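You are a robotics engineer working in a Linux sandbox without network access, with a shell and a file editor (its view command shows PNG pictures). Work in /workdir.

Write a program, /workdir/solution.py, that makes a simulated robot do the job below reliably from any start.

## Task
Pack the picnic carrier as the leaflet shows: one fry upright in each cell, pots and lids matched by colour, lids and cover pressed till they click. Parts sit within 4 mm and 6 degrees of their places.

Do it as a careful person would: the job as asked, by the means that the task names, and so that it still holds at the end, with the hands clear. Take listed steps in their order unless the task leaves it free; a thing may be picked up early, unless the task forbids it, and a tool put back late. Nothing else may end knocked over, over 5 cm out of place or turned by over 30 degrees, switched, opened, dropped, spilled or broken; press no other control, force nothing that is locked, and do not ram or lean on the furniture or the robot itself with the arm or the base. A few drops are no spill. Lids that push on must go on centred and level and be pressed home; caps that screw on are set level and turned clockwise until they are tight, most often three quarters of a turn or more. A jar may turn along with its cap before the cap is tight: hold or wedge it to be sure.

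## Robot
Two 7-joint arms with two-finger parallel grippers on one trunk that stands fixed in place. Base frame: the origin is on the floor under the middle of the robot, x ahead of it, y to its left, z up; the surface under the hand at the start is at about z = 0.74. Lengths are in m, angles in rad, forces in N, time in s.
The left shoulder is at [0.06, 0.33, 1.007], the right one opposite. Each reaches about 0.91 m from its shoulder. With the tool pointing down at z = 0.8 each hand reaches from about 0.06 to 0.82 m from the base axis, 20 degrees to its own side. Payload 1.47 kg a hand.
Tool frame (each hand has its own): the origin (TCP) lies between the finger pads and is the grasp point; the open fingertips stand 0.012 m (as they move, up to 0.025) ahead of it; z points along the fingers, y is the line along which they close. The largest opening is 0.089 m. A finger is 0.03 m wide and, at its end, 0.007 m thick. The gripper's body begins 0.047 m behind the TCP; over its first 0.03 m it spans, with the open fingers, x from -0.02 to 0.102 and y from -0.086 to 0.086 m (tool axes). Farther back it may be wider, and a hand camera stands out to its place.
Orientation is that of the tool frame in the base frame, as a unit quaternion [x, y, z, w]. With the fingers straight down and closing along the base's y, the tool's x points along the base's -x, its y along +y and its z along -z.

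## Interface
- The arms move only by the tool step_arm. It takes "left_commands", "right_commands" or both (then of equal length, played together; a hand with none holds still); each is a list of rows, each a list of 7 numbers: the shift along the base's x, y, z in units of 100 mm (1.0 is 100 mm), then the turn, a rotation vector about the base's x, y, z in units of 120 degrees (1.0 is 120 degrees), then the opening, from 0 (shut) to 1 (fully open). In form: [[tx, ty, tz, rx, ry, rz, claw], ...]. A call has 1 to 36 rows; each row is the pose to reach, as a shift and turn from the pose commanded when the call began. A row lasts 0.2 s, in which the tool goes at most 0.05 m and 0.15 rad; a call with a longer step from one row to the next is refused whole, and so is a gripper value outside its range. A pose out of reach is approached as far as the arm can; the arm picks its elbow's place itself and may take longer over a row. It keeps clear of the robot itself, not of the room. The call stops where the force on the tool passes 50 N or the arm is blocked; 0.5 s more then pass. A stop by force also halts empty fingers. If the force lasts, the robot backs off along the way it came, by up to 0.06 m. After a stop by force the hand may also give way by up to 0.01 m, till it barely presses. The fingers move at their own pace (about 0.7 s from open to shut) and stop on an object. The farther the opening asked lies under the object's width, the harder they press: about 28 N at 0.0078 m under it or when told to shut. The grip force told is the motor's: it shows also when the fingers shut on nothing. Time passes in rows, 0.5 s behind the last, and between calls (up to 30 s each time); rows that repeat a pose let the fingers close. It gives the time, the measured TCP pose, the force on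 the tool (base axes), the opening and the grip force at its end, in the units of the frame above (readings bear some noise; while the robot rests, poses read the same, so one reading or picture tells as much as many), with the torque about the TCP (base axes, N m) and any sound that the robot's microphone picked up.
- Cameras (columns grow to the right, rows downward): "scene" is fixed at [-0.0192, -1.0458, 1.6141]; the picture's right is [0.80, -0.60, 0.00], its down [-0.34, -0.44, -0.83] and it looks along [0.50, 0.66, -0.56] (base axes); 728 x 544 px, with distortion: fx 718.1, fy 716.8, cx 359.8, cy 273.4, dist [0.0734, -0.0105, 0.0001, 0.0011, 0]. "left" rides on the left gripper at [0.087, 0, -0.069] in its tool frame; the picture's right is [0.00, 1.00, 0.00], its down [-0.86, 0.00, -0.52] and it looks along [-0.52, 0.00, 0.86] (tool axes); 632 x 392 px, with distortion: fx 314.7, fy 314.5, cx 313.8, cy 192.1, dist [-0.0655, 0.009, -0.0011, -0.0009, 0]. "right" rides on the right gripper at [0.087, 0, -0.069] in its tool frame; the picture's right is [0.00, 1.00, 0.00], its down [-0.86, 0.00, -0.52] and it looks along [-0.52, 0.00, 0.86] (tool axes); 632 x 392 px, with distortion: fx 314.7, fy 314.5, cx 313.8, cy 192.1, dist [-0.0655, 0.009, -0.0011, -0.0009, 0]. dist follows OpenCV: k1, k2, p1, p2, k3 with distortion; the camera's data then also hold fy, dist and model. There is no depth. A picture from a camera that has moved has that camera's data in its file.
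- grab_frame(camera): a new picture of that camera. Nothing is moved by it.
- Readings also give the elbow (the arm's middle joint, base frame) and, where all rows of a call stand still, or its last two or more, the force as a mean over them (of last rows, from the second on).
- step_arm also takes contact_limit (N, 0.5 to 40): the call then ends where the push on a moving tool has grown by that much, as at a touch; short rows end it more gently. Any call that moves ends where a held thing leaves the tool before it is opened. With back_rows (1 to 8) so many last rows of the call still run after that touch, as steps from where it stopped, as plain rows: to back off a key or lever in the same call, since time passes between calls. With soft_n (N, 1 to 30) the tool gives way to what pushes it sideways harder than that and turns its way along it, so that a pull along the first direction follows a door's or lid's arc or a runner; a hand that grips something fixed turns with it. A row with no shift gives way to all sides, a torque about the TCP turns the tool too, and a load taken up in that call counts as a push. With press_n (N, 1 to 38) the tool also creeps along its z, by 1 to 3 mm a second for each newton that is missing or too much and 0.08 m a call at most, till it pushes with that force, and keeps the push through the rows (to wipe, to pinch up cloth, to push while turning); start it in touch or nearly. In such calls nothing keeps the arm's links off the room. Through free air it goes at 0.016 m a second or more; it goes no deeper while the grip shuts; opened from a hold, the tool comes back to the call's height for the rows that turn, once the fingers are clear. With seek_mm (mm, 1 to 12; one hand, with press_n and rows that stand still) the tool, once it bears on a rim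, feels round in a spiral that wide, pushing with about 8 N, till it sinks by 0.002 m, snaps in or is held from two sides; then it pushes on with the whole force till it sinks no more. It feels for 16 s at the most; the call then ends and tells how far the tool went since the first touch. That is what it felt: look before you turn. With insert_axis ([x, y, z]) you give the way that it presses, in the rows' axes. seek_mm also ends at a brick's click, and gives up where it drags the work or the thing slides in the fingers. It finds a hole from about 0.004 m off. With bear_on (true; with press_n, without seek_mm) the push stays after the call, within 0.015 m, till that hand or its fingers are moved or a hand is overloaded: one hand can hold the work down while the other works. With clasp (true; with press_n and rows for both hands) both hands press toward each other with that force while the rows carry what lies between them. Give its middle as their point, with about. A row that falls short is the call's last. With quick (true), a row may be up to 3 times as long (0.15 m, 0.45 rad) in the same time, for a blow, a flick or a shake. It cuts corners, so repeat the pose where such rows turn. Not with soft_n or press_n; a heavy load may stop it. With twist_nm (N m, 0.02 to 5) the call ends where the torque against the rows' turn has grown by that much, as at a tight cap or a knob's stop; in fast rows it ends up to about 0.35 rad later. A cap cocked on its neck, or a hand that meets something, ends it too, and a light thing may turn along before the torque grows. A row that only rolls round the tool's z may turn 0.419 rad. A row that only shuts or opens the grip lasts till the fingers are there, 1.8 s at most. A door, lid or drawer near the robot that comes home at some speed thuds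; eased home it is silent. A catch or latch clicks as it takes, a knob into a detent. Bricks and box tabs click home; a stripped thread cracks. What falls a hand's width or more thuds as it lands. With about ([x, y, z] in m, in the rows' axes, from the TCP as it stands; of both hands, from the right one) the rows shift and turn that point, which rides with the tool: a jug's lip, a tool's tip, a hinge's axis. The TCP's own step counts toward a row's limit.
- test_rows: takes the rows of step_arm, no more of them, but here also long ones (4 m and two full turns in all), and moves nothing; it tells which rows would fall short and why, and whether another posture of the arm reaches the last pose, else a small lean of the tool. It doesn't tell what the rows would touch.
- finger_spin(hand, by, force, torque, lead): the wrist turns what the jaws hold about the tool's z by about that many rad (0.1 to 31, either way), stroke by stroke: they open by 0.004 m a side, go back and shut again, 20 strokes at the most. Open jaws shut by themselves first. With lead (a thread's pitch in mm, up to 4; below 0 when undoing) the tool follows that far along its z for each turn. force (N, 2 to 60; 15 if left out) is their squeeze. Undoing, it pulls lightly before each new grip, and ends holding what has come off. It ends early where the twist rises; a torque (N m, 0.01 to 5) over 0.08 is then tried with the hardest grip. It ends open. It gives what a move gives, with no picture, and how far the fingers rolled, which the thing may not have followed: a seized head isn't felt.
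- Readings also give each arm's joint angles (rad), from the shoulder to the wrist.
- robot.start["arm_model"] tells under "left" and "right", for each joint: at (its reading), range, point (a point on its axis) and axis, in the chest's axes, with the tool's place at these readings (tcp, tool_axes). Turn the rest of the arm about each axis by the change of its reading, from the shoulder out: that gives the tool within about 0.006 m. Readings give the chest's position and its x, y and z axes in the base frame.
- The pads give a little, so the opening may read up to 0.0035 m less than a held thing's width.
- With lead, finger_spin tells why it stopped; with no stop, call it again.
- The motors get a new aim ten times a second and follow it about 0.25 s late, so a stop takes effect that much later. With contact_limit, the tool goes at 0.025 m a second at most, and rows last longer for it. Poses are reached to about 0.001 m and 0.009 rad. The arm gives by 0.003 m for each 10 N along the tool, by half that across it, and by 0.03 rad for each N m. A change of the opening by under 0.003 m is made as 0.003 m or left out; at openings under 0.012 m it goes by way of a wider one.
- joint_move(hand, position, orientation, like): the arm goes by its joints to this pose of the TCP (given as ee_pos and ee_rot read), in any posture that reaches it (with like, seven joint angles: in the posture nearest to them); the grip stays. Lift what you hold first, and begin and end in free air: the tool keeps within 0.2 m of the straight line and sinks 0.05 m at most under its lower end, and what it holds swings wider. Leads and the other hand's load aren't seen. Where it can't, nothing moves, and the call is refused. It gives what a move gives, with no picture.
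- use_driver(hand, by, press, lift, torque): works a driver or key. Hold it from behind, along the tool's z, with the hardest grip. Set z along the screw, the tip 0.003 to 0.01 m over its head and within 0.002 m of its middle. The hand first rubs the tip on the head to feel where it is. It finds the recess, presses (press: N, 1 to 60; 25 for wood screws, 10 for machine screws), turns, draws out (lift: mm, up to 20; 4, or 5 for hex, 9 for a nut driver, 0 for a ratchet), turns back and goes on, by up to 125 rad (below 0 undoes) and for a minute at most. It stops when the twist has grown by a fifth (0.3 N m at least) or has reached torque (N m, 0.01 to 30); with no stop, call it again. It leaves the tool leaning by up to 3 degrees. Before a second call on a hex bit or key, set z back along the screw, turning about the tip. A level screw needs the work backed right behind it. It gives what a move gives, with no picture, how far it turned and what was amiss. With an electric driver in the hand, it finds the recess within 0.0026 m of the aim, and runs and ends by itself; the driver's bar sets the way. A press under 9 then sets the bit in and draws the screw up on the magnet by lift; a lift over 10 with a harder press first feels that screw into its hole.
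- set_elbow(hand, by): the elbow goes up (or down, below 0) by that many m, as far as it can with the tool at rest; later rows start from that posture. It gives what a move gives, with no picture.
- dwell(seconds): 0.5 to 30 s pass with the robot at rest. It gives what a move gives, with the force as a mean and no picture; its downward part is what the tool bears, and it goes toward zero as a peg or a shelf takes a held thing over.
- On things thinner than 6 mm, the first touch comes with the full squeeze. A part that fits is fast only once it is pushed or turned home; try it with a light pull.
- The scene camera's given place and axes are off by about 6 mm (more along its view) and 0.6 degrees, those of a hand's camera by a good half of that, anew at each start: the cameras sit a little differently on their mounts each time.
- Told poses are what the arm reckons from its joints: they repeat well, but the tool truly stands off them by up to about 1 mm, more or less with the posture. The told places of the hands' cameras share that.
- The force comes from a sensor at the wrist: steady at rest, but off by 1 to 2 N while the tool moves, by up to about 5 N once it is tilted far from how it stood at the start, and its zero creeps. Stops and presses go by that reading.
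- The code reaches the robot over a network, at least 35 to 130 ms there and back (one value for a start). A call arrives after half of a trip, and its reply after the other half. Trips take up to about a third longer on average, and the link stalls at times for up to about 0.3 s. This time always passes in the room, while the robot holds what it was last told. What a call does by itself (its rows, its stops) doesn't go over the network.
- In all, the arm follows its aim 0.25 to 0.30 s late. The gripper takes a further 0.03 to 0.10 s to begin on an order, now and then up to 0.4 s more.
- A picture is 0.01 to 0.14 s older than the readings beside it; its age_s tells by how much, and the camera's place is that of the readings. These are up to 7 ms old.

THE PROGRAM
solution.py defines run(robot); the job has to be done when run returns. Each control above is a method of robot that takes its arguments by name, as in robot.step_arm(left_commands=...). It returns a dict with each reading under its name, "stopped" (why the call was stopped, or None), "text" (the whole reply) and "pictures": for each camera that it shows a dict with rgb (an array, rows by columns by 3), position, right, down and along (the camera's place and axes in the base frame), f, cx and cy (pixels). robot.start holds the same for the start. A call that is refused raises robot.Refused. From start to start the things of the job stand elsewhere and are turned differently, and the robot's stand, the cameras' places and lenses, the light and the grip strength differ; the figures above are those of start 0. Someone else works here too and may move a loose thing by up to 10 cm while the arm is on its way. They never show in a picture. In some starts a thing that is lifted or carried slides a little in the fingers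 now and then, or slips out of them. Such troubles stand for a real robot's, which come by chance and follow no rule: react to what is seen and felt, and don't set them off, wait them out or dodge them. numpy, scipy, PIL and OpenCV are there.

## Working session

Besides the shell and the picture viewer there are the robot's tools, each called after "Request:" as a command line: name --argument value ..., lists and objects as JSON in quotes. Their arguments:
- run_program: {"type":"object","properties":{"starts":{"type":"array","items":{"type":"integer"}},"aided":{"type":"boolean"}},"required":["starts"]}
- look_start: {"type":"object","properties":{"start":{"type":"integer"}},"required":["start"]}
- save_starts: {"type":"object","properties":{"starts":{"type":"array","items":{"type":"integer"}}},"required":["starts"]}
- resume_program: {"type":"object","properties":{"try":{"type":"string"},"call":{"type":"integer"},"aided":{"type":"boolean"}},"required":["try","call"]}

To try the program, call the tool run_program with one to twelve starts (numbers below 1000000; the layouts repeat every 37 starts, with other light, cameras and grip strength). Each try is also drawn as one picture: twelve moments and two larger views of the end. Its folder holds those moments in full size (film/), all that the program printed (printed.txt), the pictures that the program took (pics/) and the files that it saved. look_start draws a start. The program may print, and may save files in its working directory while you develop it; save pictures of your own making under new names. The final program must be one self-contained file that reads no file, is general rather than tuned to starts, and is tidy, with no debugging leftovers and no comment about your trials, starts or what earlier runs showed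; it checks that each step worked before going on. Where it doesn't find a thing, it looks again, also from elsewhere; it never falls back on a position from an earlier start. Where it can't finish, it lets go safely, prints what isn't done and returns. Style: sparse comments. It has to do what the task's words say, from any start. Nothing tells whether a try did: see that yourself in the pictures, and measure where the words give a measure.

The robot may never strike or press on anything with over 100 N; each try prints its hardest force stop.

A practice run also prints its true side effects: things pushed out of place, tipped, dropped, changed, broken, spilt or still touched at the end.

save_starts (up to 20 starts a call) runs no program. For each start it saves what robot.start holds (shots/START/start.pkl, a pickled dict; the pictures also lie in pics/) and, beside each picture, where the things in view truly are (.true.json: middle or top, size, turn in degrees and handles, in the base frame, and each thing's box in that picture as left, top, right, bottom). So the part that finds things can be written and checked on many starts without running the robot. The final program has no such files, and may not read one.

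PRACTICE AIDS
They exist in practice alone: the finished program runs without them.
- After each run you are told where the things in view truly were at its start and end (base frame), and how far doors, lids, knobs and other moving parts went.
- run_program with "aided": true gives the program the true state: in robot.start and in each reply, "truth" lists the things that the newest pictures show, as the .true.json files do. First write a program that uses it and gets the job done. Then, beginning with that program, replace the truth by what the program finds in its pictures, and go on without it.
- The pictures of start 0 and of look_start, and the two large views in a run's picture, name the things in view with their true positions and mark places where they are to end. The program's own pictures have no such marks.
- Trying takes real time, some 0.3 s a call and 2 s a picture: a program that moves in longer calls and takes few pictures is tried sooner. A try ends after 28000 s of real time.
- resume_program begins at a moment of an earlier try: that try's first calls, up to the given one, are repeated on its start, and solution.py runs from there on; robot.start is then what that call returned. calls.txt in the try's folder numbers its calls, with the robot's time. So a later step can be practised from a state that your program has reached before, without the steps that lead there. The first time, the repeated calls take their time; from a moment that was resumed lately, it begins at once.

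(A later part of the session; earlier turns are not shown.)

```bash
cd /workdir && cat src/20_vision.py
```

```text
# ---------------------------------------------------------------- vision

# hue, its tolerance, least and greatest saturation; all against the table's colour
COLOURS = {"red": (2, 16, 0.35, 9), "wood": (54, 9, 0.24, 0.58), "gold": (65, 11, 0.3, 0.7), "yellow": (77, 9, 0.48, 9),
           "beige": (73, 10, 0.22, 0.52), "green": (139, 16, 0.28, 9), "teal": (187, 16, 0.15, 9),
           "steel": (223, 16, 0.12, 0.44), "blue": (223, 15, 0.44, 9), "purple": (302, 22, 0.2, 9)}
BLENDS = {"gold": ("gold", "green"), "green": ("green", "beige")}
RANDOM = np.random.default_rng(1)


def ramp(value, low, high):
    return np.clip((value - low) / (high - low), 0, 1)


def camera_pose(picture):
    u, _, v = np.linalg.svd(np.array([picture["right"], picture["down"], picture["along"]], float).T)
    T = pose(*np.array(picture["position"]) * 1000)
    T[:3, :3] = u @ v
    return T


class View:
    """An undistorted picture of a hand's camera."""

    def __init__(self, picture, arm, haze=0.0):
        self.arm, self.opening, self.shade = arm, arm.width, 0.6 if arm.load else 0.0
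        self.K = np.array([[picture["f"], 0, picture["cx"]], [0, picture["fy"], picture["cy"]], [0, 0, 1]])
        self.size = picture["rgb"].shape[1::-1]
        lens = np.array(picture["dist"], float)
        maps = cv2.initUndistortRectifyMap(self.K, lens, None, self.K, self.size, cv2.CV_32F)
        self.rgb = cv2.remap(picture["rgb"], *maps, cv2.INTER_CUBIC, borderMode=cv2.BORDER_REPLICATE)
        if haze:
            self.rgb = np.clip((self.rgb - haze * arm.grey) / (1 - haze), 0, 255).astype(np.uint8)
        self.tool, self.cache = arm.T, {}

    @property
    def T(self):
        return self.tool @ self.arm.camera

    def project(self, points):
        q = apply(inv(self.T), points) @ self.K.T
        return q[..., :2] / np.maximum(q[..., 2:], 1.0)

    def scale(self, point):
        """Pixels per mm at a point."""
        return self.K[0, 0] / max(apply(inv(self.T), point)[2], 30)

    def lookup(self, image, uv):
        u, v = (np.clip(uv[..., k] + 0.5, 0, self.size[k] - 1).astype(np.int32) for k in (0, 1))
        return image[v, u]

    def sees(self, uv):
        if "free" not in self.cache:
            free = np.zeros(self.size[::-1], np.uint8)
            free[4:-4, 4:-4] = 1
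            for piece in gripper(self.opening)[:6]:
                hull = cv2.convexHull(self.project(apply(self.tool, skin(piece, 999))).astype(np.int32))
                cv2.fillConvexPoly(free, hull, 0)
                cv2.polylines(free, [hull], True, 0, 7)
            self.cache["free"] = free > 0
        return self.lookup(self.cache["free"], uv)

    def colour(self, name, blur=0):
        """How well each pixel agrees with a named colour, from 0 to 255."""
        if (name, blur) not in self.cache:
            self.cache[name, blur] = cv2.blur(self.colour(name), (2 * blur + 1,) * 2) if blur else self.classify(name)
        return self.cache[name, blur]

    def classify(self, name):
        if "tone" not in self.cache:
            r, g, b = cv2.split(np.log((cv2.GaussianBlur(self.rgb, (0, 0), 0.8) + np.float32(8)) / (self.arm.grey + 8)))
            tint = cv2.cartToPolar(r - g, g - b, angleInDegrees=True)
            self.cache["tone"] = np.array([*tint, (r + g + b) / 3], np.float16)
        saturation, hue, light = self.cache["tone"].astype(np.float32)
        if name == "white":
            match = ramp(saturation, 0.24, 0.12) * ramp(light + self.shade, -0.25, 0.3)
        elif name == "pale":
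            match = ramp(saturation, 0.3, 0.2) * ramp(light, -1.2, -0.9)
        elif name == "card":
            return np.maximum(self.colour("white"), self.colour("pale") // 2)
        elif name == "table":
            match = ramp(saturation, 0.2, 0.12) * ramp(light, -0.75, -0.55)
        else:
            middle, width, low, high = COLOURS[name]
            match = (ramp(abs((hue - middle + 180) % 360 - 180), 1.4 * width, 0.7 * width)
                     * ramp(saturation, 0.7 * low, 1.1 * low) * ramp(saturation, 1.15 * high, 0.9 * high))
        return (match * 255).astype(np.uint8)

    def visible(self, points, things):
        seen = self.sees(self.project(points))
        for shape, T in things:
            if seen.any():
                seen[seen] = ~shape.hides(T, points[seen], self.T[:3, 3])
        return seen

    def edges(self, shape, T, others):
        """Visible edge points of a shape with their picture normals, colours, and whether they bound it."""
        points, along = apply(T, shape.lines[:, :3]), shape.lines[:, 3:] @ T[:3, :3].T
        colours, outer = shape.line_colours, np.zeros(len(points), bool)
        if shape.hull is not None:
            cloud = apply(T, shape.hull)
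            uv = self.project(cloud)
            order = cv2.convexHull(uv.astype(np.float32), returnPoints=False)[:, 0]
            order = np.r_[order, order[0]]
            way = np.r_[0, np.cumsum(norm(np.diff(uv[order], axis=0), axis=1))]
            count = int(np.clip(way[-1] / 4, 24, 110))
            at = (np.arange(count) + 0.5) / count * way[-1]
            rim, ahead = (np.array([np.interp(at + d, way, c) for c in cloud[order].T]).T for d in (0, 0.05))
            points = np.vstack([points, rim])
            along = np.vstack([along, (ahead - rim) / norm(ahead - rim + 1e-9, axis=1)[:, None]])
            colours, outer = np.r_[colours, [shape.colour] * count], np.r_[outer, np.ones(count, bool)]
        tangent = self.project(points + 0.1 * along) - self.project(points)
        length = norm(tangent, axis=1)
        seen = self.visible(points, others) & (length > 0.015 * self.scale(T[:3, 3]))
        if (seen & ~outer).any():
            seen[seen & ~outer] = ~shape.hides(T, points[seen & ~outer], self.T[:3, 3])
        normals = tangent[seen, ::-1] * (1, -1) / length[seen, None]
        return points[seen], normals, colours[seen], outer[seen]

    def strays(self, things):
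        """Sharp, pale edges that none of the things accounts for, as complex numbers of twice their angle."""
        soft = np.log(cv2.GaussianBlur(self.rgb, (0, 0), 1) + np.float32(40))
        slope = ((cv2.Sobel(soft, -1, 1, 0) + 1j * cv2.Sobel(soft, -1, 0, 1)) ** 2).mean(2)
        size, weight = abs(slope) ** 0.5, cv2.dilate(self.colour("pale"), np.ones((5, 5)))
        for shape, T in things:
            if shape is LEAFLET:
                cv2.fillConvexPoly(weight, cv2.convexHull(self.project(apply(T, shape.corners)).astype(np.int32)), 0)
            for point in self.project(self.edges(shape, T, [other for other in things if other[1] is not T])[0]):
                cv2.circle(weight, point.astype(int).tolist(), 3, 0, -1)
        weight = weight / 255 * self.sees(np.stack(np.meshgrid(*map(np.arange, self.size)), -1))
        return slope / (abs(slope) + 1e-9) * ramp(size - cv2.blur(size, (9, 9)), 0.025, 0.1) * weight


class Trace:
    """The picture's profiles across the edges that a shape at T would show."""

    def __init__(self, view, shape, T, others, reach):
        self.view = view
        self.points, normals, colours, outer = view.edges(shape, T, others)
        self.offsets = np.arange(-2 * reach, 2 * reach + 1) / 2
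        self.count = len(self.points)
        if not self.count:
            return
        uv = view.project(self.points)
        line = uv[:, None] + (np.arange(-2 * reach - 4, 2 * reach + 5) / 2)[:, None] * normals[:, None]
        sideways = normals[:, None, ::-1] * (1.5, -1.5)
        soft = view.rgb.astype(np.float32)
        profile = sum(cv2.remap(soft, (line + k * sideways).astype(np.float32), None, cv2.INTER_CUBIC,
                                borderMode=cv2.BORDER_REPLICATE) for k in (-1, 0, 1)) / 3
        self.slope = norm(gaussian_filter1d(profile, 1.4, axis=1, order=1), axis=2)[:, 4:-4] * 2
        contrast = self.slope / (profile.mean(2)[:, 4:-4] + 40)
        match = np.zeros(line.shape[:2])
        for name in set(colours):
            own = colours == name
            match[own] = np.max([view.lookup(view.colour(n), line[own]) for n in BLENDS.get(name, [name])], 0) / 255
        inside, outside = match[:, :-8], match[:, 8:]
        border = 0.35 * inside + 0.65 * ramp(inside - outside, 0, 0.4)
        tint = np.where(outer[:, None], border, np.maximum(inside, outside))
        crest = ramp(self.slope / (maximum_filter1d(self.slope, 5, axis=1) + 1e-6), 0.6, 1)
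        sharp = contrast ** 2 / (contrast ** 2 + 0.04 ** 2)
        self.evidence = crest * sharp * (0.45 + 0.55 * tint) * view.sees(line[:, 4:-4])
        local = apply(inv(view.T), self.points)
        flat = normals * np.diag(view.K)[:2]
        self.gain = (np.c_[flat, -(flat * local[:, :2]).sum(1) / local[:, 2]] / local[:, 2:]) @ view.T[:3, :3].T

    def jacobian(self, about):
        """Pixels along the normals for each unit of a twist about a point."""
        return np.c_[self.gain, np.cross(self.points - about, self.gain)]

    def peaks(self):
        """Offsets of the likeliest edges and their weights."""
        s = self.slope
        merit = self.evidence[:, 1:-1] * (s[:, 1:-1] >= s[:, :-2]) * (s[:, 1:-1] > s[:, 2:])
        merit = merit * np.sqrt(s[:, 1:-1]) * np.exp(-(self.offsets[1:-1] / self.offsets[-1]) ** 2)
        i, j = np.arange(self.count), merit.argmax(1) + 1
        bend = np.minimum(s[i, j - 1] - 2 * s[i, j] + s[i, j + 1], -1e-6)
        return self.offsets[j] + 0.25 * (s[i, j - 1] - s[i, j + 1]) / bend, self.evidence[i, j] * (merit.max(1) > 0)

    def support(self):
        middle = len(self.offsets) // 2
        return self.evidence[:, middle - 1:middle + 2].max(1)


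def placed(shape, T, others):
    """The members of a shape at T, each with all that may hide it."""
    members = [(part, T @ local) for part, local in shape.members]
    return [(part, at, others + [m for m in members if m[1] is not at]) for part, at in members]


def traces(shape, T, views, others, reach):
    centre = apply(T, shape.centre)
    found = [Trace(v, *member, int(min(45, 2 + reach * v.scale(centre))))
             for v in views for member in placed(shape, T, others)]
    return [t for t in found if t.count > 5]


def freedom(shift, turn, axes=np.eye(3), lever=(0, 0, 0)):
    """Twists, as columns, that span how far a pose may be off: mm and degrees along axes, at the end of a lever."""
    twists = np.kron(np.eye(2), axes[:3, :3]) * np.r_[np.broadcast_to(shift, 3), np.radians(np.broadcast_to(turn, 3))]
    twists[:3] += np.cross(twists[3:].T, lever).T
    return twists


def sweep(shape, T, views, others, spread):
    """Try many twists within the spread and return the one whose edges the pictures bear out best."""
    centre = apply(T, shape.centre)
    reach = 1.3 * (norm(spread[:3], 2) + 0.7 * shape.radius * norm(spread[3:], 2))
    found = traces(shape, T, views, others, reach)
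    best = np.zeros(6)
    rates = [t.jacobian(centre) @ spread for t in found]
    for size in (1, 0.4, 0.15) if found else ():
        tries = np.vstack([best, best + RANDOM.uniform(-size, size, (400, 6))])
        merit = 0
        for t, rate in zip(found, rates):
            slop = max(size * np.sqrt((rate ** 2).sum(1).mean()) / 3, 0.7)
            smooth = gaussian_filter1d(maximum_filter1d(t.evidence, 2 * int(slop / 2) + 1, axis=1), slop, axis=1)
            index = np.clip((rate @ tries.T - t.offsets[0]) * 2 + 0.5, 0, len(t.offsets) - 1).astype(int)
            merit = merit + np.take_along_axis(smooth, index, 1).sum(0)
        best = tries[np.argmax(merit * (1 - 0.015 * (tries ** 2).sum(1)))]
    return best


def solve(rows, offsets, weights, prior):
    """Robust least squares for unknowns in units of their spread, which stand at prior."""
    step = np.zeros(len(prior))
    for scale in (3, 1.5, 0.8, 0.5, 0.5):
        w = weights / (1 + ((offsets - rows @ step) / scale) ** 2)
        step = np.linalg.solve((rows.T * w) @ rows + 4 * np.eye(len(prior)), (rows.T * w) @ offsets - 4 * prior)
    return step


def fit(shape, start, views, others, spread):
    """The pose near start that fits the pictures, and how well it does, from 0 to 1."""
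    T, moved = start, np.zeros(6)
    for size in 1, 0.4, 0.16, 0, 0:
        if size:
            moved += size * sweep(shape, T, views, others, spread * size)
        elif found := traces(shape, T, views, others, 0):
            offsets, weights = np.hstack([t.peaks() for t in found])
            rows = np.vstack([t.jacobian(apply(T, shape.centre)) for t in found]) @ spread
            moved += solve(rows, offsets, weights / max(weights.sum() / 16, 1), moved)
        T = twisted(start, spread @ moved, apply(start, shape.centre))
    return T, quality(shape, T, views, others)


def quality(shape, T, views, others):
    support = np.hstack([[0] * 4] + [t.support() for t in traces(shape, T, views, others, 0)]).mean()
    agree = []
    for part, at, hiding in placed(shape, T, others):
        for name, points in part.paint.items():
            points = apply(at, points)
            seen = np.hstack([v.lookup(v.colour(name, 1), v.project(points[v.visible(points, hiding)])) for v in views])
            if len(seen):
                seen = np.sort(seen)[len(seen) // 2 * (name == "white"):]
                agree += [seen.mean() / 255] * (2 if name == part.colour else 1)
    return support * ramp(np.mean(agree or [0]), 0, 0.5)


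def hunches(shape, views, others, area, stances, table):
    """Poses in an area (x0, x1, y0, y1) and in the given stances at which the colours suggest the shape."""
    step, pad = shape.step, int(shape.radius / shape.step) + 4
    count = (10 if shape.colour in ("white", "card") else 2) + 2 * len(stances)
    xs, ys = (np.arange(area[k] - pad * step, area[k + 1] + pad * step, step) for k in (0, 2))
    grid = np.stack(np.meshgrid(xs, ys, 0, indexing="ij"), -1).reshape(-1, 3)

    @cache
    def layer(name, z):
        points, total, seen = grid + (0, 0, z), 0, 0.1
        for view in views:
            uv = view.project(points)
            sees = view.sees(uv)
            blur = int(np.clip(0.5 * step * view.scale(np.median(points[sees], 0)), 1, 8)) if sees.any() else 1
            match = view.lookup(view.colour(name, blur), uv) * sees / 255
            sees[match > 0.2] = view.visible(points[match > 0.2], others)
            total, seen = total + match * sees, seen + sees
        return (total / seen).astype(np.float32).reshape(len(xs), len(ys))

    def agreement(name, points):
        cells = np.clip(np.round(points[:, :2] / step).astype(int) + pad, 0, 2 * pad)
        return sum(layer(name, round(z / 7) * 7)[i:len(xs) - 2 * pad + i, j:len(ys) - 2 * pad + j]
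                   for (i, j), z in zip(cells, points[:, 2])) / len(points)

    found, on_table = [], table[cells_of(grid)].reshape(len(xs), len(ys))[pad:-pad, pad:-pad] | ~table.any()
    for stance in stances:
        for T in turns(shape, shifted(stance, *-apply(stance, shape.centre)[:2])):
            score = sum(agreement(name, lit(shape, name, T)) for name in shape.paint) / len(shape.paint)
            score -= (0.95 if shape.colour in ("white", "card") else 0.7) * agreement(shape.colour, surround(shape, T))
            tops = np.argwhere((score == cv2.dilate(score, np.ones((5, 5)))) & (score > 0.08) & on_table)
            tops = sorted(tops, key=lambda top: -score[tuple(top)])[:2 * count]
            found += [(score[i, j], shifted(T, xs[i + pad], ys[j + pad])) for i, j in tops]
    best = []
    for _, T in sorted(found, key=lambda f: -f[0]):
        if all(apart(shape, T, other) > 3 * step for other in best) and not intrudes(shape, T, others):
            best.append(T)
        if len(best) == count:
            break
    return best


def scatter(shape, views, others, area, ground):
    """Poses of a plate in an area, in any stance over a map of the ground, whose rim runs along stray edges."""
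    def merit(R, middle):
        total, length, pale = 0, 1, 0
        for view, image in zip(views, images):
            uv = view.project((R @ rim.T).swapaxes(1, 2) + middle[:, None])
            side = np.roll(uv, -1, 1) - uv
            found = view.lookup(image, uv[:, :, None] + side[:, :, None] * np.linspace([0.1], [0.9], 5)).mean(2)
            way = side @ (1, -1j)
            total += (np.clip(-(found * way ** 2).real, 0, abs(way) ** 2) ** 0.5).sum(1)
            length += abs(way).sum(1)
            pale += view.lookup(view.colour("pale", 2), (uv + uv.mean(1, keepdims=True)) / 2).mean(1)
        return total / length * pale * (middle[:, 2] > ground[cells_of(middle)] - 3)

    rim, count = np.array([(-1, 0, -1), (1, 0, -1), (1, 0, 1), (-1, 0, 1)]) * shape.half, 500000
    angles = RANDOM.uniform(0, 360, count), RANDOM.uniform(0, 100, count).clip(0, 90), RANDOM.choice([0, 90], count)
    R = Rotation.from_euler("ZXY", np.transpose(angles), degrees=True).as_matrix()
    middle = RANDOM.uniform((area[0], area[2], -25), (area[1], area[3], 56), (count, 3))
    middle[:, 2] = middle[:, 2].clip(0) + ground.min() + abs(R[:, 2]) @ shape.half
    edges = [view.strays(others) for view in views]
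    for blur, keep in (7, 3000), (6, 1500), (5, 600), (4, 300), (3, 200), (2, 200), (2, 10):
        images = [gaussian_filter(edge, blur) * blur / 1.2 for edge in edges]
        score = np.hstack([merit(R[k:k + 20000], middle[k:k + 20000]) for k in range(0, len(R), 20000)])
        for _ in range(24 * (len(R) < count)):
            turned = rot(RANDOM.normal(0, (blur - 1) / 45, middle.shape)) @ R
            moved = RANDOM.normal(middle, (blur - 1) * 0.7)
            better = (new := merit(turned, moved)) > score
            R[better], middle[better], score[better] = turned[better], moved[better], new[better]
        order = np.argsort(-score)
        order = order[np.sort(np.unique(middle[order] // (13 - blur), axis=0, return_index=True)[1])[:keep]]
        R, middle = R[order], middle[order]
    return [twisted(pose(*at), np.r_[0, 0, 0, rotvec(turn)], at) @ pose(roll=roll) @ pose(*-shape.centre)
            for turn, at in zip(R, middle) for roll in (0, 180)]


def lit(shape, name, T):
    """Where a shape shows a colour; white is told from the table only on top."""
    points = apply(T, shape.paint[name])
    return points[points[:, 2] >= np.median(points[:, 2]) - 1] if name == "white" and shape is not LEAFLET else points


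def intrudes(shape, T, others):
    points, foot = apply(T, shape.paint[shape.colour]), apply(T, [shape.centre - T[2, :3] * (shape.half - 3)])
    return any(other.holds(at, points).mean() > 0.15 or other.holds(at, foot)[0] for other, at in others)


def surround(shape, T):
    """Points just beside a shape, where its colour should have ended."""
    if shape is LEAFLET:
        return apply(T, np.vstack([lattice([0], np.linspace(-200, 200, 6), [-18]),
                                   lattice([0], [-232, 232], [10, 70, 130])]))
    reach = (shape.half / (abs(SIDES @ T[:3, :3]) + 1e-6)).min(1) + 1.5 * shape.step
    return SIDES * reach[:, None] + (*apply(T, shape.centre)[:2], lit(shape, shape.colour, T)[:, 2].mean())


def turns(shape, stance):
    upright = abs(stance[2, 2]) > 0.99
    if shape is LEAFLET:
        yaws = np.arange(-24, 25, 4)
    elif upright and not shape.spin:
        yaws = [0]
    else:
        full = shape.spin if upright else 180 if shape.ends else 360
        yaws = np.linspace(0, full, int(np.radians(full) * shape.radius / shape.step / 2) + 1, endpoint=False)
    return [pose(yaw=yaw) @ stance for yaw in yaws]


def apart(shape, A, B):
    """Roughly how far the farthest point of a shape lies between two poses that may differ by its symmetry."""
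    def turn(k):
        return norm(A[:3, k] - B[:3, k]), norm(A[:3, k] + B[:3, k])

    tilt = min(turn(2)) if shape.ends else turn(2)[0]
    spin = 0 if shape.spin < 180 else min(turn(0)) if shape.spin == 180 else turn(0)[0]
    return norm(apply(A, shape.centre) - apply(B, shape.centre)) + max(tilt, spin) * shape.radius


def best_views(shape, T, views, count=3):
    def merit(view):
        return view.sees(view.project(apply(T, shape.corners))).mean() ** 2 * view.scale(apply(T, shape.centre)) ** 0.5

    return sorted(views, key=merit, reverse=True)[:count]


def search(shape, views, others, guesses, loose):
    """The pose of a shape near one of the guesses that fits the pictures best, and how well it does."""
    def refit(T):
        close = best_views(shape, T, views)
        T, q = fit(shape, T, close, others, spread)
        shown = max(view.visible(apply(T, shape.corners), others).mean() for view in close)
        return T, q * ramp(shown, 0.15, 0.4) * (not intrudes(shape, T, others))

    slop = 1.6 * shape.step
    turn = 1.3 * np.degrees(slop / shape.radius)
    spread = freedom(slop, 1.5 * turn) if loose else freedom((slop, slop, 1), (0, 0, turn))
    found = [(None, 0.0)]
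    for T in guesses:
        found.append(refit(T))
        if found[-1][1] > 0.75 and len(shape.rests) == 1 and not loose:
            break
    found += [refit(T) for T, q in sorted(found, key=lambda f: -f[1])[:2] if 0.25 < q < 0.75]
    return max(found, key=lambda f: f[1])


def table_grey(views):
    middle = lattice(np.arange(480, 760, 5), np.arange(-300, 400, 5), [TABLE])
    pixels = np.vstack([v.lookup(v.rgb, v.project(middle[v.visible(middle, [])])) for v in views]).astype(np.float32)
    plain = (pixels.min(1) > 50) & (pixels.max(1) < 1.5 * pixels.min(1)) & (pixels[:, 0] > 0.85 * pixels[:, 2])
    return np.median(pixels[plain], 0)


def calibrate(arm, views, T, others):
    """Find how the camera sits on its mount from several views of the base; returns the base's pose and quality."""
    own = [fit(BASE, T, [v], others, freedom((10, 10, 7), (0, 0, 3)))[0] for v in views]
    spread, play, total = freedom((20, 20, 2), (0.3, 0.3, 5)), freedom(10, 1.2), np.zeros(12)
    for _ in range(4):
        rows, offsets, weights, centre = [], [], [], apply(T, BASE.centre)
        for view, at in zip(views, own):
            for t in traces(BASE, at, [view], others, 0):
                offset, weight = t.peaks()
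                common = apply(T @ inv(at), t.points)
                offsets.append(offset - ((common - t.points) * t.gain).sum(1))
                weights.append(weight)
                rows.append(np.c_[t.jacobian(centre) @ spread,
                                  -t.jacobian(view.T[:3, 3]) @ np.kron(np.eye(2), view.T[:3, :3]) @ play])
        if not rows:
            return T, 0.0
        step = solve(np.vstack(rows), np.hstack(offsets), np.hstack(weights), total)
        total += step
        T = twisted(T, spread @ step[:6], centre)
        arm.camera = twisted(arm.camera, np.kron(np.eye(2), arm.camera[:3, :3]) @ play @ step[6:], arm.camera[:3, 3])
        own = [T] * len(views)
    for view in views:
        view.cache.clear()
    return T, min(quality(BASE, T, [v], others) for v in views)
```

```bash
cd /workdir && cat src/30_arm.py src/40_plan.py
```

```text
# ---------------------------------------------------------------- arms

def tool(x, y, z, yaw, lean=0.0):
    """A tool pose with the camera toward yaw, leaning so that the camera rises."""
    return pose(x, y, z, yaw, -lean) @ pose(roll=180)


class Arm:
    POSTURE = np.array([-0.2, -0.7, 0, 2.4, 0, 1.5, -0.2])
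    BENT_BACK = np.array([-0.25, -0.3, 0, 2.4, 0, -0.4, 0])

    def __init__(self, robot, side):
        self.robot, self.side, self.sign = robot, side, 1 if side == "left" else -1
        self.model, self.chest = robot.start["arm_model"][side], np.array(robot.start["chest position"]) * 1000
        self.shoulder, self.rest = self.chest + (60, 330 * self.sign, 0), tool(330, 400 * self.sign, 1060, 0)
        self.grey, self.floor, self.shunned = None, TABLE, []
        self.wish, self.hold, self.clicks = SPAN, 0.0, 0
        self.load = self.grasp = self.origin = None
        self.read(robot.start)
        self.aim = self.T
        self.camera = inv(self.T) @ camera_pose(robot.start["pictures"][side])

    def read(self, reply):
        def get(key):
            return np.array(reply[f"{self.side}_{key}"], float)

        self.T = pose(*get("ee_pos") * 1000)
        self.T[:3, :3] = Rotation.from_quat(get("ee_rot")).as_matrix()
        self.width, self.joints = float(get("opening")) * 1000, get("joint angles")
        self.stopped, self.force = reply.get("stopped") or "", get("wrist_force")
        self.clicks += any(line.startswith("heard") and ("snap" in line or "click" in line)
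                           for line in reply.get("text", "").splitlines())
        if self.load and self.width < 0.45 * self.hold:
            thing, self.load = self.load, None
            thing.lose()
            self.aim = self.T
            raise Trouble(f"the {thing.name} left the fingers")

    def look(self, haze=0.0):
        self.read(self.robot.dwell(seconds=0.5))
        return View(self.robot.grab_frame(camera=self.side)["pictures"][self.side], self, haze)

    def azimuth(self, points):
        return np.arctan2(points[..., 1] - self.shoulder[1], points[..., 0] - self.shoulder[0])

    def slack(self, tools):
        """How much farther the arm could stretch at these tool poses."""
        z = tools[..., :3, 2]
        flange = tools[..., :3, 3] - 246.7 * z - self.shoulder
        along = (flange * z).sum(-1)
        return 648.8 - np.hypot(along, norm(flange - along[..., None] * z, axis=-1) - 76)

    def bearing(self, tools):
        """The camera's bearing from straight outward; the wrist cannot roll through 180 degrees."""
        x, z = tools[..., :3, 0], tools[..., :3, 2]
        level = x[..., :2] + z[..., :2] * (x[..., 2] / (1 - z[..., 2]))[..., None]
        turn = np.arctan2(level[..., 1], level[..., 0]) - self.azimuth(tools[..., :3, 3])
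        return (turn + np.pi) % (2 * np.pi) - np.pi

    def strain(self, tools):
        """How awkward tool poses are; infinite where they are out of reach."""
        slack = np.minimum(self.slack(tools), self.slack(pose(z=45) @ tools) + 4)
        bearing, lean = np.degrees(abs(self.bearing(tools))), np.degrees(np.arccos(np.clip(-tools[:, 2, 2], -1, 1)))
        cost = (lean / 30) ** 2 + (np.maximum(bearing - 100, 0) / 35) ** 2
        cost += (np.maximum(30 - slack, 0) / 15) ** 2 + (np.maximum(slack - 340, 0) / 50) ** 2
        failures = sum((norm(tools[:, :3, 3] - T[:3, 3], axis=1) < 70)
                       & (norm(tools[:, :3, :3] - T[:3, :3], axis=(1, 2)) < 0.6) for T in self.shunned)
        fine = (slack > 5) & (slack < 430) & (bearing < 150) & (abs(tools[:, 2, 1]) < 0.55) & (failures < 3)
        return np.where(fine, cost + 4 * failures, np.inf)

    def within_reach(self, T, slack=6):
        inward = -np.array([np.cos(self.azimuth(T[:3, 3])), np.sin(self.azimuth(T[:3, 3]))])
        for _ in range(4):
            T = shifted(T, *inward * max(slack - self.slack(T), 0))
        return T

    def coordinates(self, T):
        """Place, swing of the tool from straight down, and unwound yaw."""
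        axis, bearing = np.cross((0, 0, -1), T[:3, 2]), self.bearing(T)
        if T is self.T and abs(bearing) > 2.7:
            bearing += 2 * np.pi * round((self.sign * self.joints[6] - bearing) / (2 * np.pi))
        swing = axis[:2] / max(norm(axis), 1e-9) * np.arctan2(norm(axis), -T[2, 2])
        return np.r_[T[:3, 3], swing, bearing + self.azimuth(T[:3, 3])]

    @staticmethod
    def posed(c):
        T = tool(*c[:3], np.degrees(c[5]))
        T[:3, :3] = rot([c[3], c[4], 0]) @ T[:3, :3]
        return T

    def steps(self, poses, step, turn=0.13):
        """The way through the poses in steps no longer than given."""
        way = [self.coordinates(self.T)]
        for goal in map(self.coordinates, poses):
            change = goal - way[-1]
            count = int(max(norm(change[:3]) / step, (norm(change[3:5]) + abs(change[5])) / turn)) + 1
            way += list(np.linspace(way[-1], goal, count + 1)[1:])
        return [self.posed(c) for c in way[1:]]

    def commands(self, poses):
        rows = [[*(T - self.aim)[:3, 3] / 100, *rotvec(T @ inv(self.aim)) / np.radians(120), self.wish / SPAN]
                for T in poses]
        return {f"{self.side}_commands": np.array(rows).tolist()}

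    def can(self, *poses):
        """Whether the arm could go through the poses."""
        ways = (self.steps(poses, 40 * k, 0.13 * k) for k in range(1, 30))
        way = next(way for way in ways if len(way) <= 36)
        try:
            return "short" not in self.robot.test_rows(**self.commands(way))["text"]
        except self.robot.Refused:
            return False

    def play(self, poses, **options):
        try:
            self.read(self.robot.step_arm(**self.commands(poses), **options))
        except self.robot.Refused as refusal:
            self.aim = self.T
            raise Trouble(f"move refused: {refusal}") from None
        # Rows count from the commanded pose, which stands off the measured one while the tool pushes.
        push = -self.force @ (poses[-1] - self.T)[:3, 3] / max(gap(poses[-1], self.T, 0), 1)
        self.aim = poses[-1] if push > 4 and not self.stopped else self.T

    def go(self, *poses, step=45.0, touch=None):
        """Move through the poses. With touch (N), stop at a push that strong and return True."""
        way, limit = self.steps(poses, step), {"contact_limit": touch} if touch else {}
        way += way[-1:] * 2
        while way:
            count = len(way) if len(way) <= 24 else 22
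            self.play(way[:count], **limit)
            if "left the tool" in self.stopped:
                way = self.steps(way[np.argmin([gap(T, self.T, 140) for T in way]):], step)
            elif touch and (self.stopped or self.aim is not self.T):
                return True
            elif self.stopped or gap(self.T, way[count - 1], 60) > 9:
                self.shunned.append(way[-1])
                raise Trouble(f"the {self.side} arm did not get there. {self.stopped}")
            else:
                way = way[count:]
        return False

    def grip(self, opening):
        self.wish = min(opening, SPAN)
        self.play([self.aim] * 2)

    @property
    def twisted(self):
        return max(abs(self.joints[2]), abs(self.joints[4])) > 0.7

    def forward(self, joints):
        """The tool's pose at these joint angles."""
        model = {key: np.array(value, float) for key, value in self.model.items()}
        T = pose(*1000 * model["tcp"])
        T[:3, :3] = model["tool_axes"].T
        for turn, axis, point in zip(*(a[::-1] for a in (joints - model["at"], model["axis"], model["point"]))):
            T = twisted(T, np.r_[0, 0, 0, turn * axis], 1000 * point)
        return shifted(T, *self.chest)

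    def unwind(self):
        """Bring the joints back to their usual posture; a wrist that is bent back flips only in the arm's plane."""
        posture = self.POSTURE if self.joints[5] > 0 else self.BENT_BACK
        for share in 1, 1 / 3, 1 / 2, 1:
            if abs(self.joints - posture).max() > 0.5:
                joints = self.joints + share * (posture - self.joints)
                T = self.forward(joints)
                place = {"position": (T[:3, 3] / 1000).tolist(),
                         "orientation": Rotation.from_matrix(T[:3, :3]).as_quat().tolist()}
                with suppress(self.robot.Refused):
                    self.read(self.robot.joint_move(hand=self.side, like=joints.tolist(), **place))
                    self.aim = self.T
        if posture is self.BENT_BACK:
            self.go(self.rest)

    def aiming(self, point, bearing, lean, distance, aside=0):
        """A tool pose whose camera has a point ahead of it."""
        T = tool(0, 0, 0, np.degrees(self.azimuth(np.array(point))) + bearing, lean)
        return self.within_reach(shifted(T, *(point - apply(T @ self.camera, [aside, 0, distance]))), 25)


# ---------------------------------------------------------------- planning

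CORNER, CELLS = np.array([100, -850]), (1100, 1700)


def cells_of(points):
    return tuple(np.clip(points[..., k] - CORNER[k] + 0.5, 0, CELLS[k] - 1).astype(np.int32) for k in (0, 1))


def widen(image, margin):
    for k in range(margin):
        image = cv2.dilate(image, cv2.getStructuringElement(cv2.MORPH_RECT if k % 2 else cv2.MORPH_CROSS, (3, 3)))
    return image


class Relief:
    """Heights of what stands on the table, on a 1 mm grid and widened by several margins."""

    def __init__(self, things, ground):
        height = np.zeros(CELLS, np.float32)
        for chunk in sorted((c for shape, T in things for c in shape.chunks(T)), key=lambda c: c[:, 2].max()):
            hull = cv2.convexHull(np.round((chunk[:, 1::-1] - CORNER[::-1]) * 8).astype(np.int32))
            cv2.fillConvexPoly(height, hull, chunk[:, 2].max(), shift=3)
        self.maps = {0: np.maximum(height, ground)}
        for last, margin in ((0, 2), (2, 5), (5, 12)):
            self.maps[margin] = widen(self.maps[last], margin - last)

    def rise(self, tools, cloud, margin):
        """How far each tool pose would have to rise for a cloud on the tool to clear everything."""
        points = (tools[..., :3, :3] @ cloud.T).swapaxes(-1, -2) + tools[..., None, :3, 3]
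        return (self.maps[margin][cells_of(points)] - points[..., 2]).max(-1)


@cache
def hand(opening, spacing=1):
    """Point clouds of the fingers and of the rest of the hand."""
    parts = gripper(opening)
    return (np.vstack([skin(p, spacing * (6 if k % 3 == 2 else 3)) for k, p in enumerate(parts[:6])]),
            np.vstack([skin(p, spacing * 9) for p in parts[6:]]))


Grips = namedtuple("Grips", "width tools costs")
Spot = namedtuple("Spot", "pose cost seat drop", defaults=(0.0, None, 0.0))
Stop = namedtuple("Stop", "cost tool opening spot")
Plan = namedtuple("Plan", "cost arm width pick place")


def pinches(shape, width, half, z0, z1, at=np.eye(4), cost=0.0, least=4.0, pitches=range(0, 360, 15)):
    """Grips, in a shape's frame, that close along y on the patch |x| < half, z0 < z < z1 of the frame at."""
    patch = lattice(np.linspace(-half, half, int(half) + 1), [0], np.linspace(z0, z1, int(z1 - z0) + 1))
    weight, depth = apply(inv(at), shape.centre), tip_depth(width)
    tools, costs = [], []
    for pitch in pitches:
        R = pose(pitch=pitch)
        x, _, z = (patch @ R[:3, :3]).T
        wx, _, wz = weight @ R[:3, :3]
        tips = z.min() + np.array([4, 5.5, 7, 8.3, 10, 12, 15, 18, 22, 27])
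        for tip, side in product(tips, wx + np.arange(-48, 49, 3)):
            inset = np.minimum(tip - z, 15 - abs(x - side))
            if inset.max() > least - 0.01:
                touched = inset > 0
                lever = np.hypot(x[touched].mean() - wx, 0.3 * (z[touched].mean() - wz))
                tools.append(at @ R @ pose(side, 0, tip - depth))
                costs.append(cost + 14 / inset.max() + 4 / np.sqrt(touched.sum() + 1) + (lever / 22) ** 2
                             + (tip - z.min()) / 60 + abs(x[touched].mean() - side) / 20)
    return Grips(width, np.array(tools), np.array(costs))


def walls(shape, width, hx, hy, z0, z1):
    """Grips on each of the four walls of a box."""
    return [pinches(shape, width, half - 1.5, z0, z1, pose(yaw=yaw) @ pose(y=out), yaw % 180 / 90)
            for yaw, half, out in ((0, hx, hy), (180, hx, hy), (90, hy, hx), (270, hy, hx))]


def nips(width, offsets, at):
    """Grips with the very tips on two edges of a plate that lies in the xy plane of the frame at."""
    ways = list(product((0, 180), range(-60, 61, 15), [*offsets, *-np.array(offsets)]))
    tools = [at @ pose(yaw=side) @ pose(x, 0, -1.3, pitch=lean) @ pose(15 * np.sign(lean), 0, -tip_depth(width))
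             for side, lean, x in ways]
    return Grips(width, np.array(tools), np.array([9 + (x / 25) ** 2 for _, _, x in ways]))


@cache
def grips_of(shape):
    across, along, flat = pose(yaw=90), pose(0, 31, 31, roll=90), pose(z=25, roll=90)
    if shape in POTS.values():
        return [pinches(shape, 43.5, 0, 25, 41)]
    if shape in LIDS.values():
        return [pinches(shape, 50.4, 0, 1, 11)]
    if shape is LONG:
        return [pinches(shape, 2.8, 47.5, 0, 50), nips(50, (2, 8, 25, 32, 39), flat)]
    if shape is SHORT:
        return [pinches(shape, 2.8, 31, 0, 50), nips(50, (8, 15, 23), flat), nips(62, (3, 10, 17), flat @ across)]
    if shape is SHAKER:
        return [pinches(shape, 34, 0, 2, 65)]
    if shape is FRY:
        endwise = pinches(shape, 19.3, 7.5, 0, 76, cost=0.5, least=6.5, pitches=(-15, 0, 15, 165, 180, 195))
        return [pinches(shape, 19.3, 7.5, 5, 71, least=6.5), endwise]
    if shape is ICE:
        return [pinches(shape, 20.2, 24, 3, 59), pinches(shape, 54, 7, 3, 59, across, 1),
                pinches(shape, 62, 24, 24, 38, along, 1)]
    if shape is COVER:
        return [pinches(shape, 15.5, 36, 84, 103), pinches(shape, 77, 5, 84, 103, across, 2),
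                *walls(shape, 3, 87.5, 68.5, 0, 30)]
    return [*walls(shape, 5, 48.3, 31.8, 5, 50), pinches(shape, 69, 48, 3, 49)]


def pokes():
    """Poses of the shut fingers whose lowest edge is 3 mm over the origin."""
    leans = [(yaw, lean) for yaw in range(0, 360, 15) for lean in (0, 12, 24, 36)]
    tools = [tool(0, 0, 3, yaw, lean) @ pose(15 * (lean > 0), 0, -tip_depth(0)) for yaw, lean in leans]
    return Grips(0.0, np.array(tools), np.array([lean / 12 for _, lean in leans]))


POKES = pokes()


def variants(shape, spots):
    """The spots in all the turns that look alike."""
    return [spot._replace(pose=spot.pose @ twin) for spot in spots for twin in shape.twins]


def carried(T, spots):
    return [spot._replace(pose=T @ spot.pose) for spot in spots]


class Stops:
    """The tool poses at which grips meet a thing at one of several spots; they keep clear of its shape, if given."""

    def __init__(self, arm, shape, grips, spots, relief, gaps):
        self.shape, self.width, self.spots, self.relief, self.gaps = shape, grips.width, spots, relief, gaps
        poses = np.array([spot.pose for spot in spots]).reshape(-1, 4, 4)
        self.grip, self.spot = np.nonzero(grips.tools[:, :3, 2] @ poses[:, 2, :3].T < -0.48)
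        self.tools = poses[self.spot] @ grips.tools[self.grip]
        self.costs = arm.strain(self.tools) + np.array([spot.cost for spot in spots])[self.spot]
        self.costs += 0.15 * abs(arm.bearing(self.tools) - arm.bearing(arm.T))
        for cloud, margin in zip(hand(round(self.width), 99), (0, 5)):
            fine = np.isfinite(self.costs)
            self.costs[fine] += np.where(relief.rise(self.tools[fine], cloud, margin) > -1.5 - margin, np.inf, 0)
        self.bounds = np.full(len(grips.tools), np.inf)
        np.minimum.at(self.bounds, self.grip, self.costs)

    def crowding(self, T, at, opening):
        fingers, body = hand(round(opening))
        fingers = np.vstack([fingers, hand(round(self.width), 2)[0]])
        if self.relief.rise(T, fingers, 0) > -1.5 or self.relief.rise(T, body, 5) > -5:
            return np.inf
        whole = np.vstack([*hand(round(opening), 2), hand(round(self.width) + 3, 2)[0] + (0, 0, 1.5)])
        above = T[:3, 3] + 1e6 * (at[:3, 2] if at[2, 2] > 0.9 else UP)
        if self.shape and self.shape.hides(at, apply(T, whole), above, clear=True).any():
            return np.inf
        return np.dot([self.relief.rise(T, fingers, 2) > -1.5, self.relief.rise(T, fingers, 5) > -1.5,
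                       self.relief.rise(T, body, 12) > -12], [2, 0.6, 1.2])

    def best(self, grip):
        best = Stop(np.inf, None, None, None)
        for i in sorted(np.nonzero((self.grip == grip) & np.isfinite(self.costs))[0], key=self.costs.__getitem__):
            for k, spare in enumerate(self.gaps):
                if self.costs[i] + k < best.cost:
                    opening, spot = float(np.clip(self.width + spare, 13 * (spare > 0), SPAN)), self.spots[self.spot[i]]
                    cost = self.costs[i] + k + self.crowding(self.tools[i], spot.pose, opening)
                    best = Stop(cost, self.tools[i], opening, spot) if cost < best.cost else best
        return best


WIDE, NARROW = (15, 9, 5), (9, 5)


def best_plan(arms, shape, starts, goals, relief):
    """The best way to take a shape at one of the starts to one of the goals; arms maps each arm to a cost."""
    trials, best = [], Plan(np.inf, None, None, None, None)
    goals = variants(shape, goals)
    for arm, grips in product(arms, grips_of(shape)):
        pick = Stops(arm, shape, grips, starts, relief, WIDE)
        usable = np.nonzero(np.isfinite(pick.bounds))[0]
        held = Grips(grips.width, grips.tools[usable], None)
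        place = Stops(arm, None if shape is COVER else shape, held, goals, relief, NARROW)
        trials += [(cost + pick.bounds[g] + place.bounds[k], cost, arm, pick, g, place, k)
                   for k, (g, cost) in enumerate(zip(usable, grips.costs[usable] + arms[arm]))]
    for bound, cost, arm, pick, g, place, k in sorted(trials, key=lambda t: t[0])[:1200]:
        if bound >= best.cost:
            break
        last = place.best(k)
        first = pick.best(g) if cost + pick.bounds[g] + last.cost < best.cost else None
        if first and cost + first.cost + last.cost < best.cost:
            best = Plan(cost + first.cost + last.cost, arm, pick.width, first, last)
    return best


def slides(points, taken, longest):
    """Level shifts that bring none of the points onto more of what is taken than they are on now."""
    shifts = [length * side for length in range(20, longest, 10) for side in SIDES]
    return [s for s in shifts if all(taken[cells_of(points + s * k)].sum() <= taken[cells_of(points)].sum()
                                     for k in np.linspace(0, 1, 15))]


def route(arm, goal, relief, cloud, cruise):
    """Poses on an arch over everything between the tool and its goal, with the cloud no lower than cruise midway."""
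    start, end = arm.coordinates(arm.T), arm.coordinates(goal)
    length = norm(end[:2] - start[:2])
    share = np.linspace(0, 1, int(max(length / 20, (abs(end[5] - start[5]) + norm(end[3:5] - start[3:5])) / 0.12)) + 2)
    tools = np.array([arm.posed(start + (end - start) * s) for s in share])
    for _ in range(3):
        low = np.array([apply(T, cloud)[:, 2].min() for T in tools])
        midway = np.where(np.minimum(share, 1 - share) * length > 70, cruise - low, 0)
        need = tools[:, 2, 3] + np.maximum.reduce([relief.rise(tools, cloud, 12) + 12, midway, 0 * low])
        tools[:, 2, 3] = arch(need)
        tools = np.array([arm.within_reach(T, 4) for T in tools])
    return [*tools, goal]


def arch(heights):
    """The lowest concave curve over the heights."""
    out, index = heights.copy(), np.arange(len(heights))
    for i, j in combinations(index, 2):
        out[i:j] = np.maximum(out[i:j], np.interp(index[i:j], (i, j), heights[[i, j]]))
    return out
```

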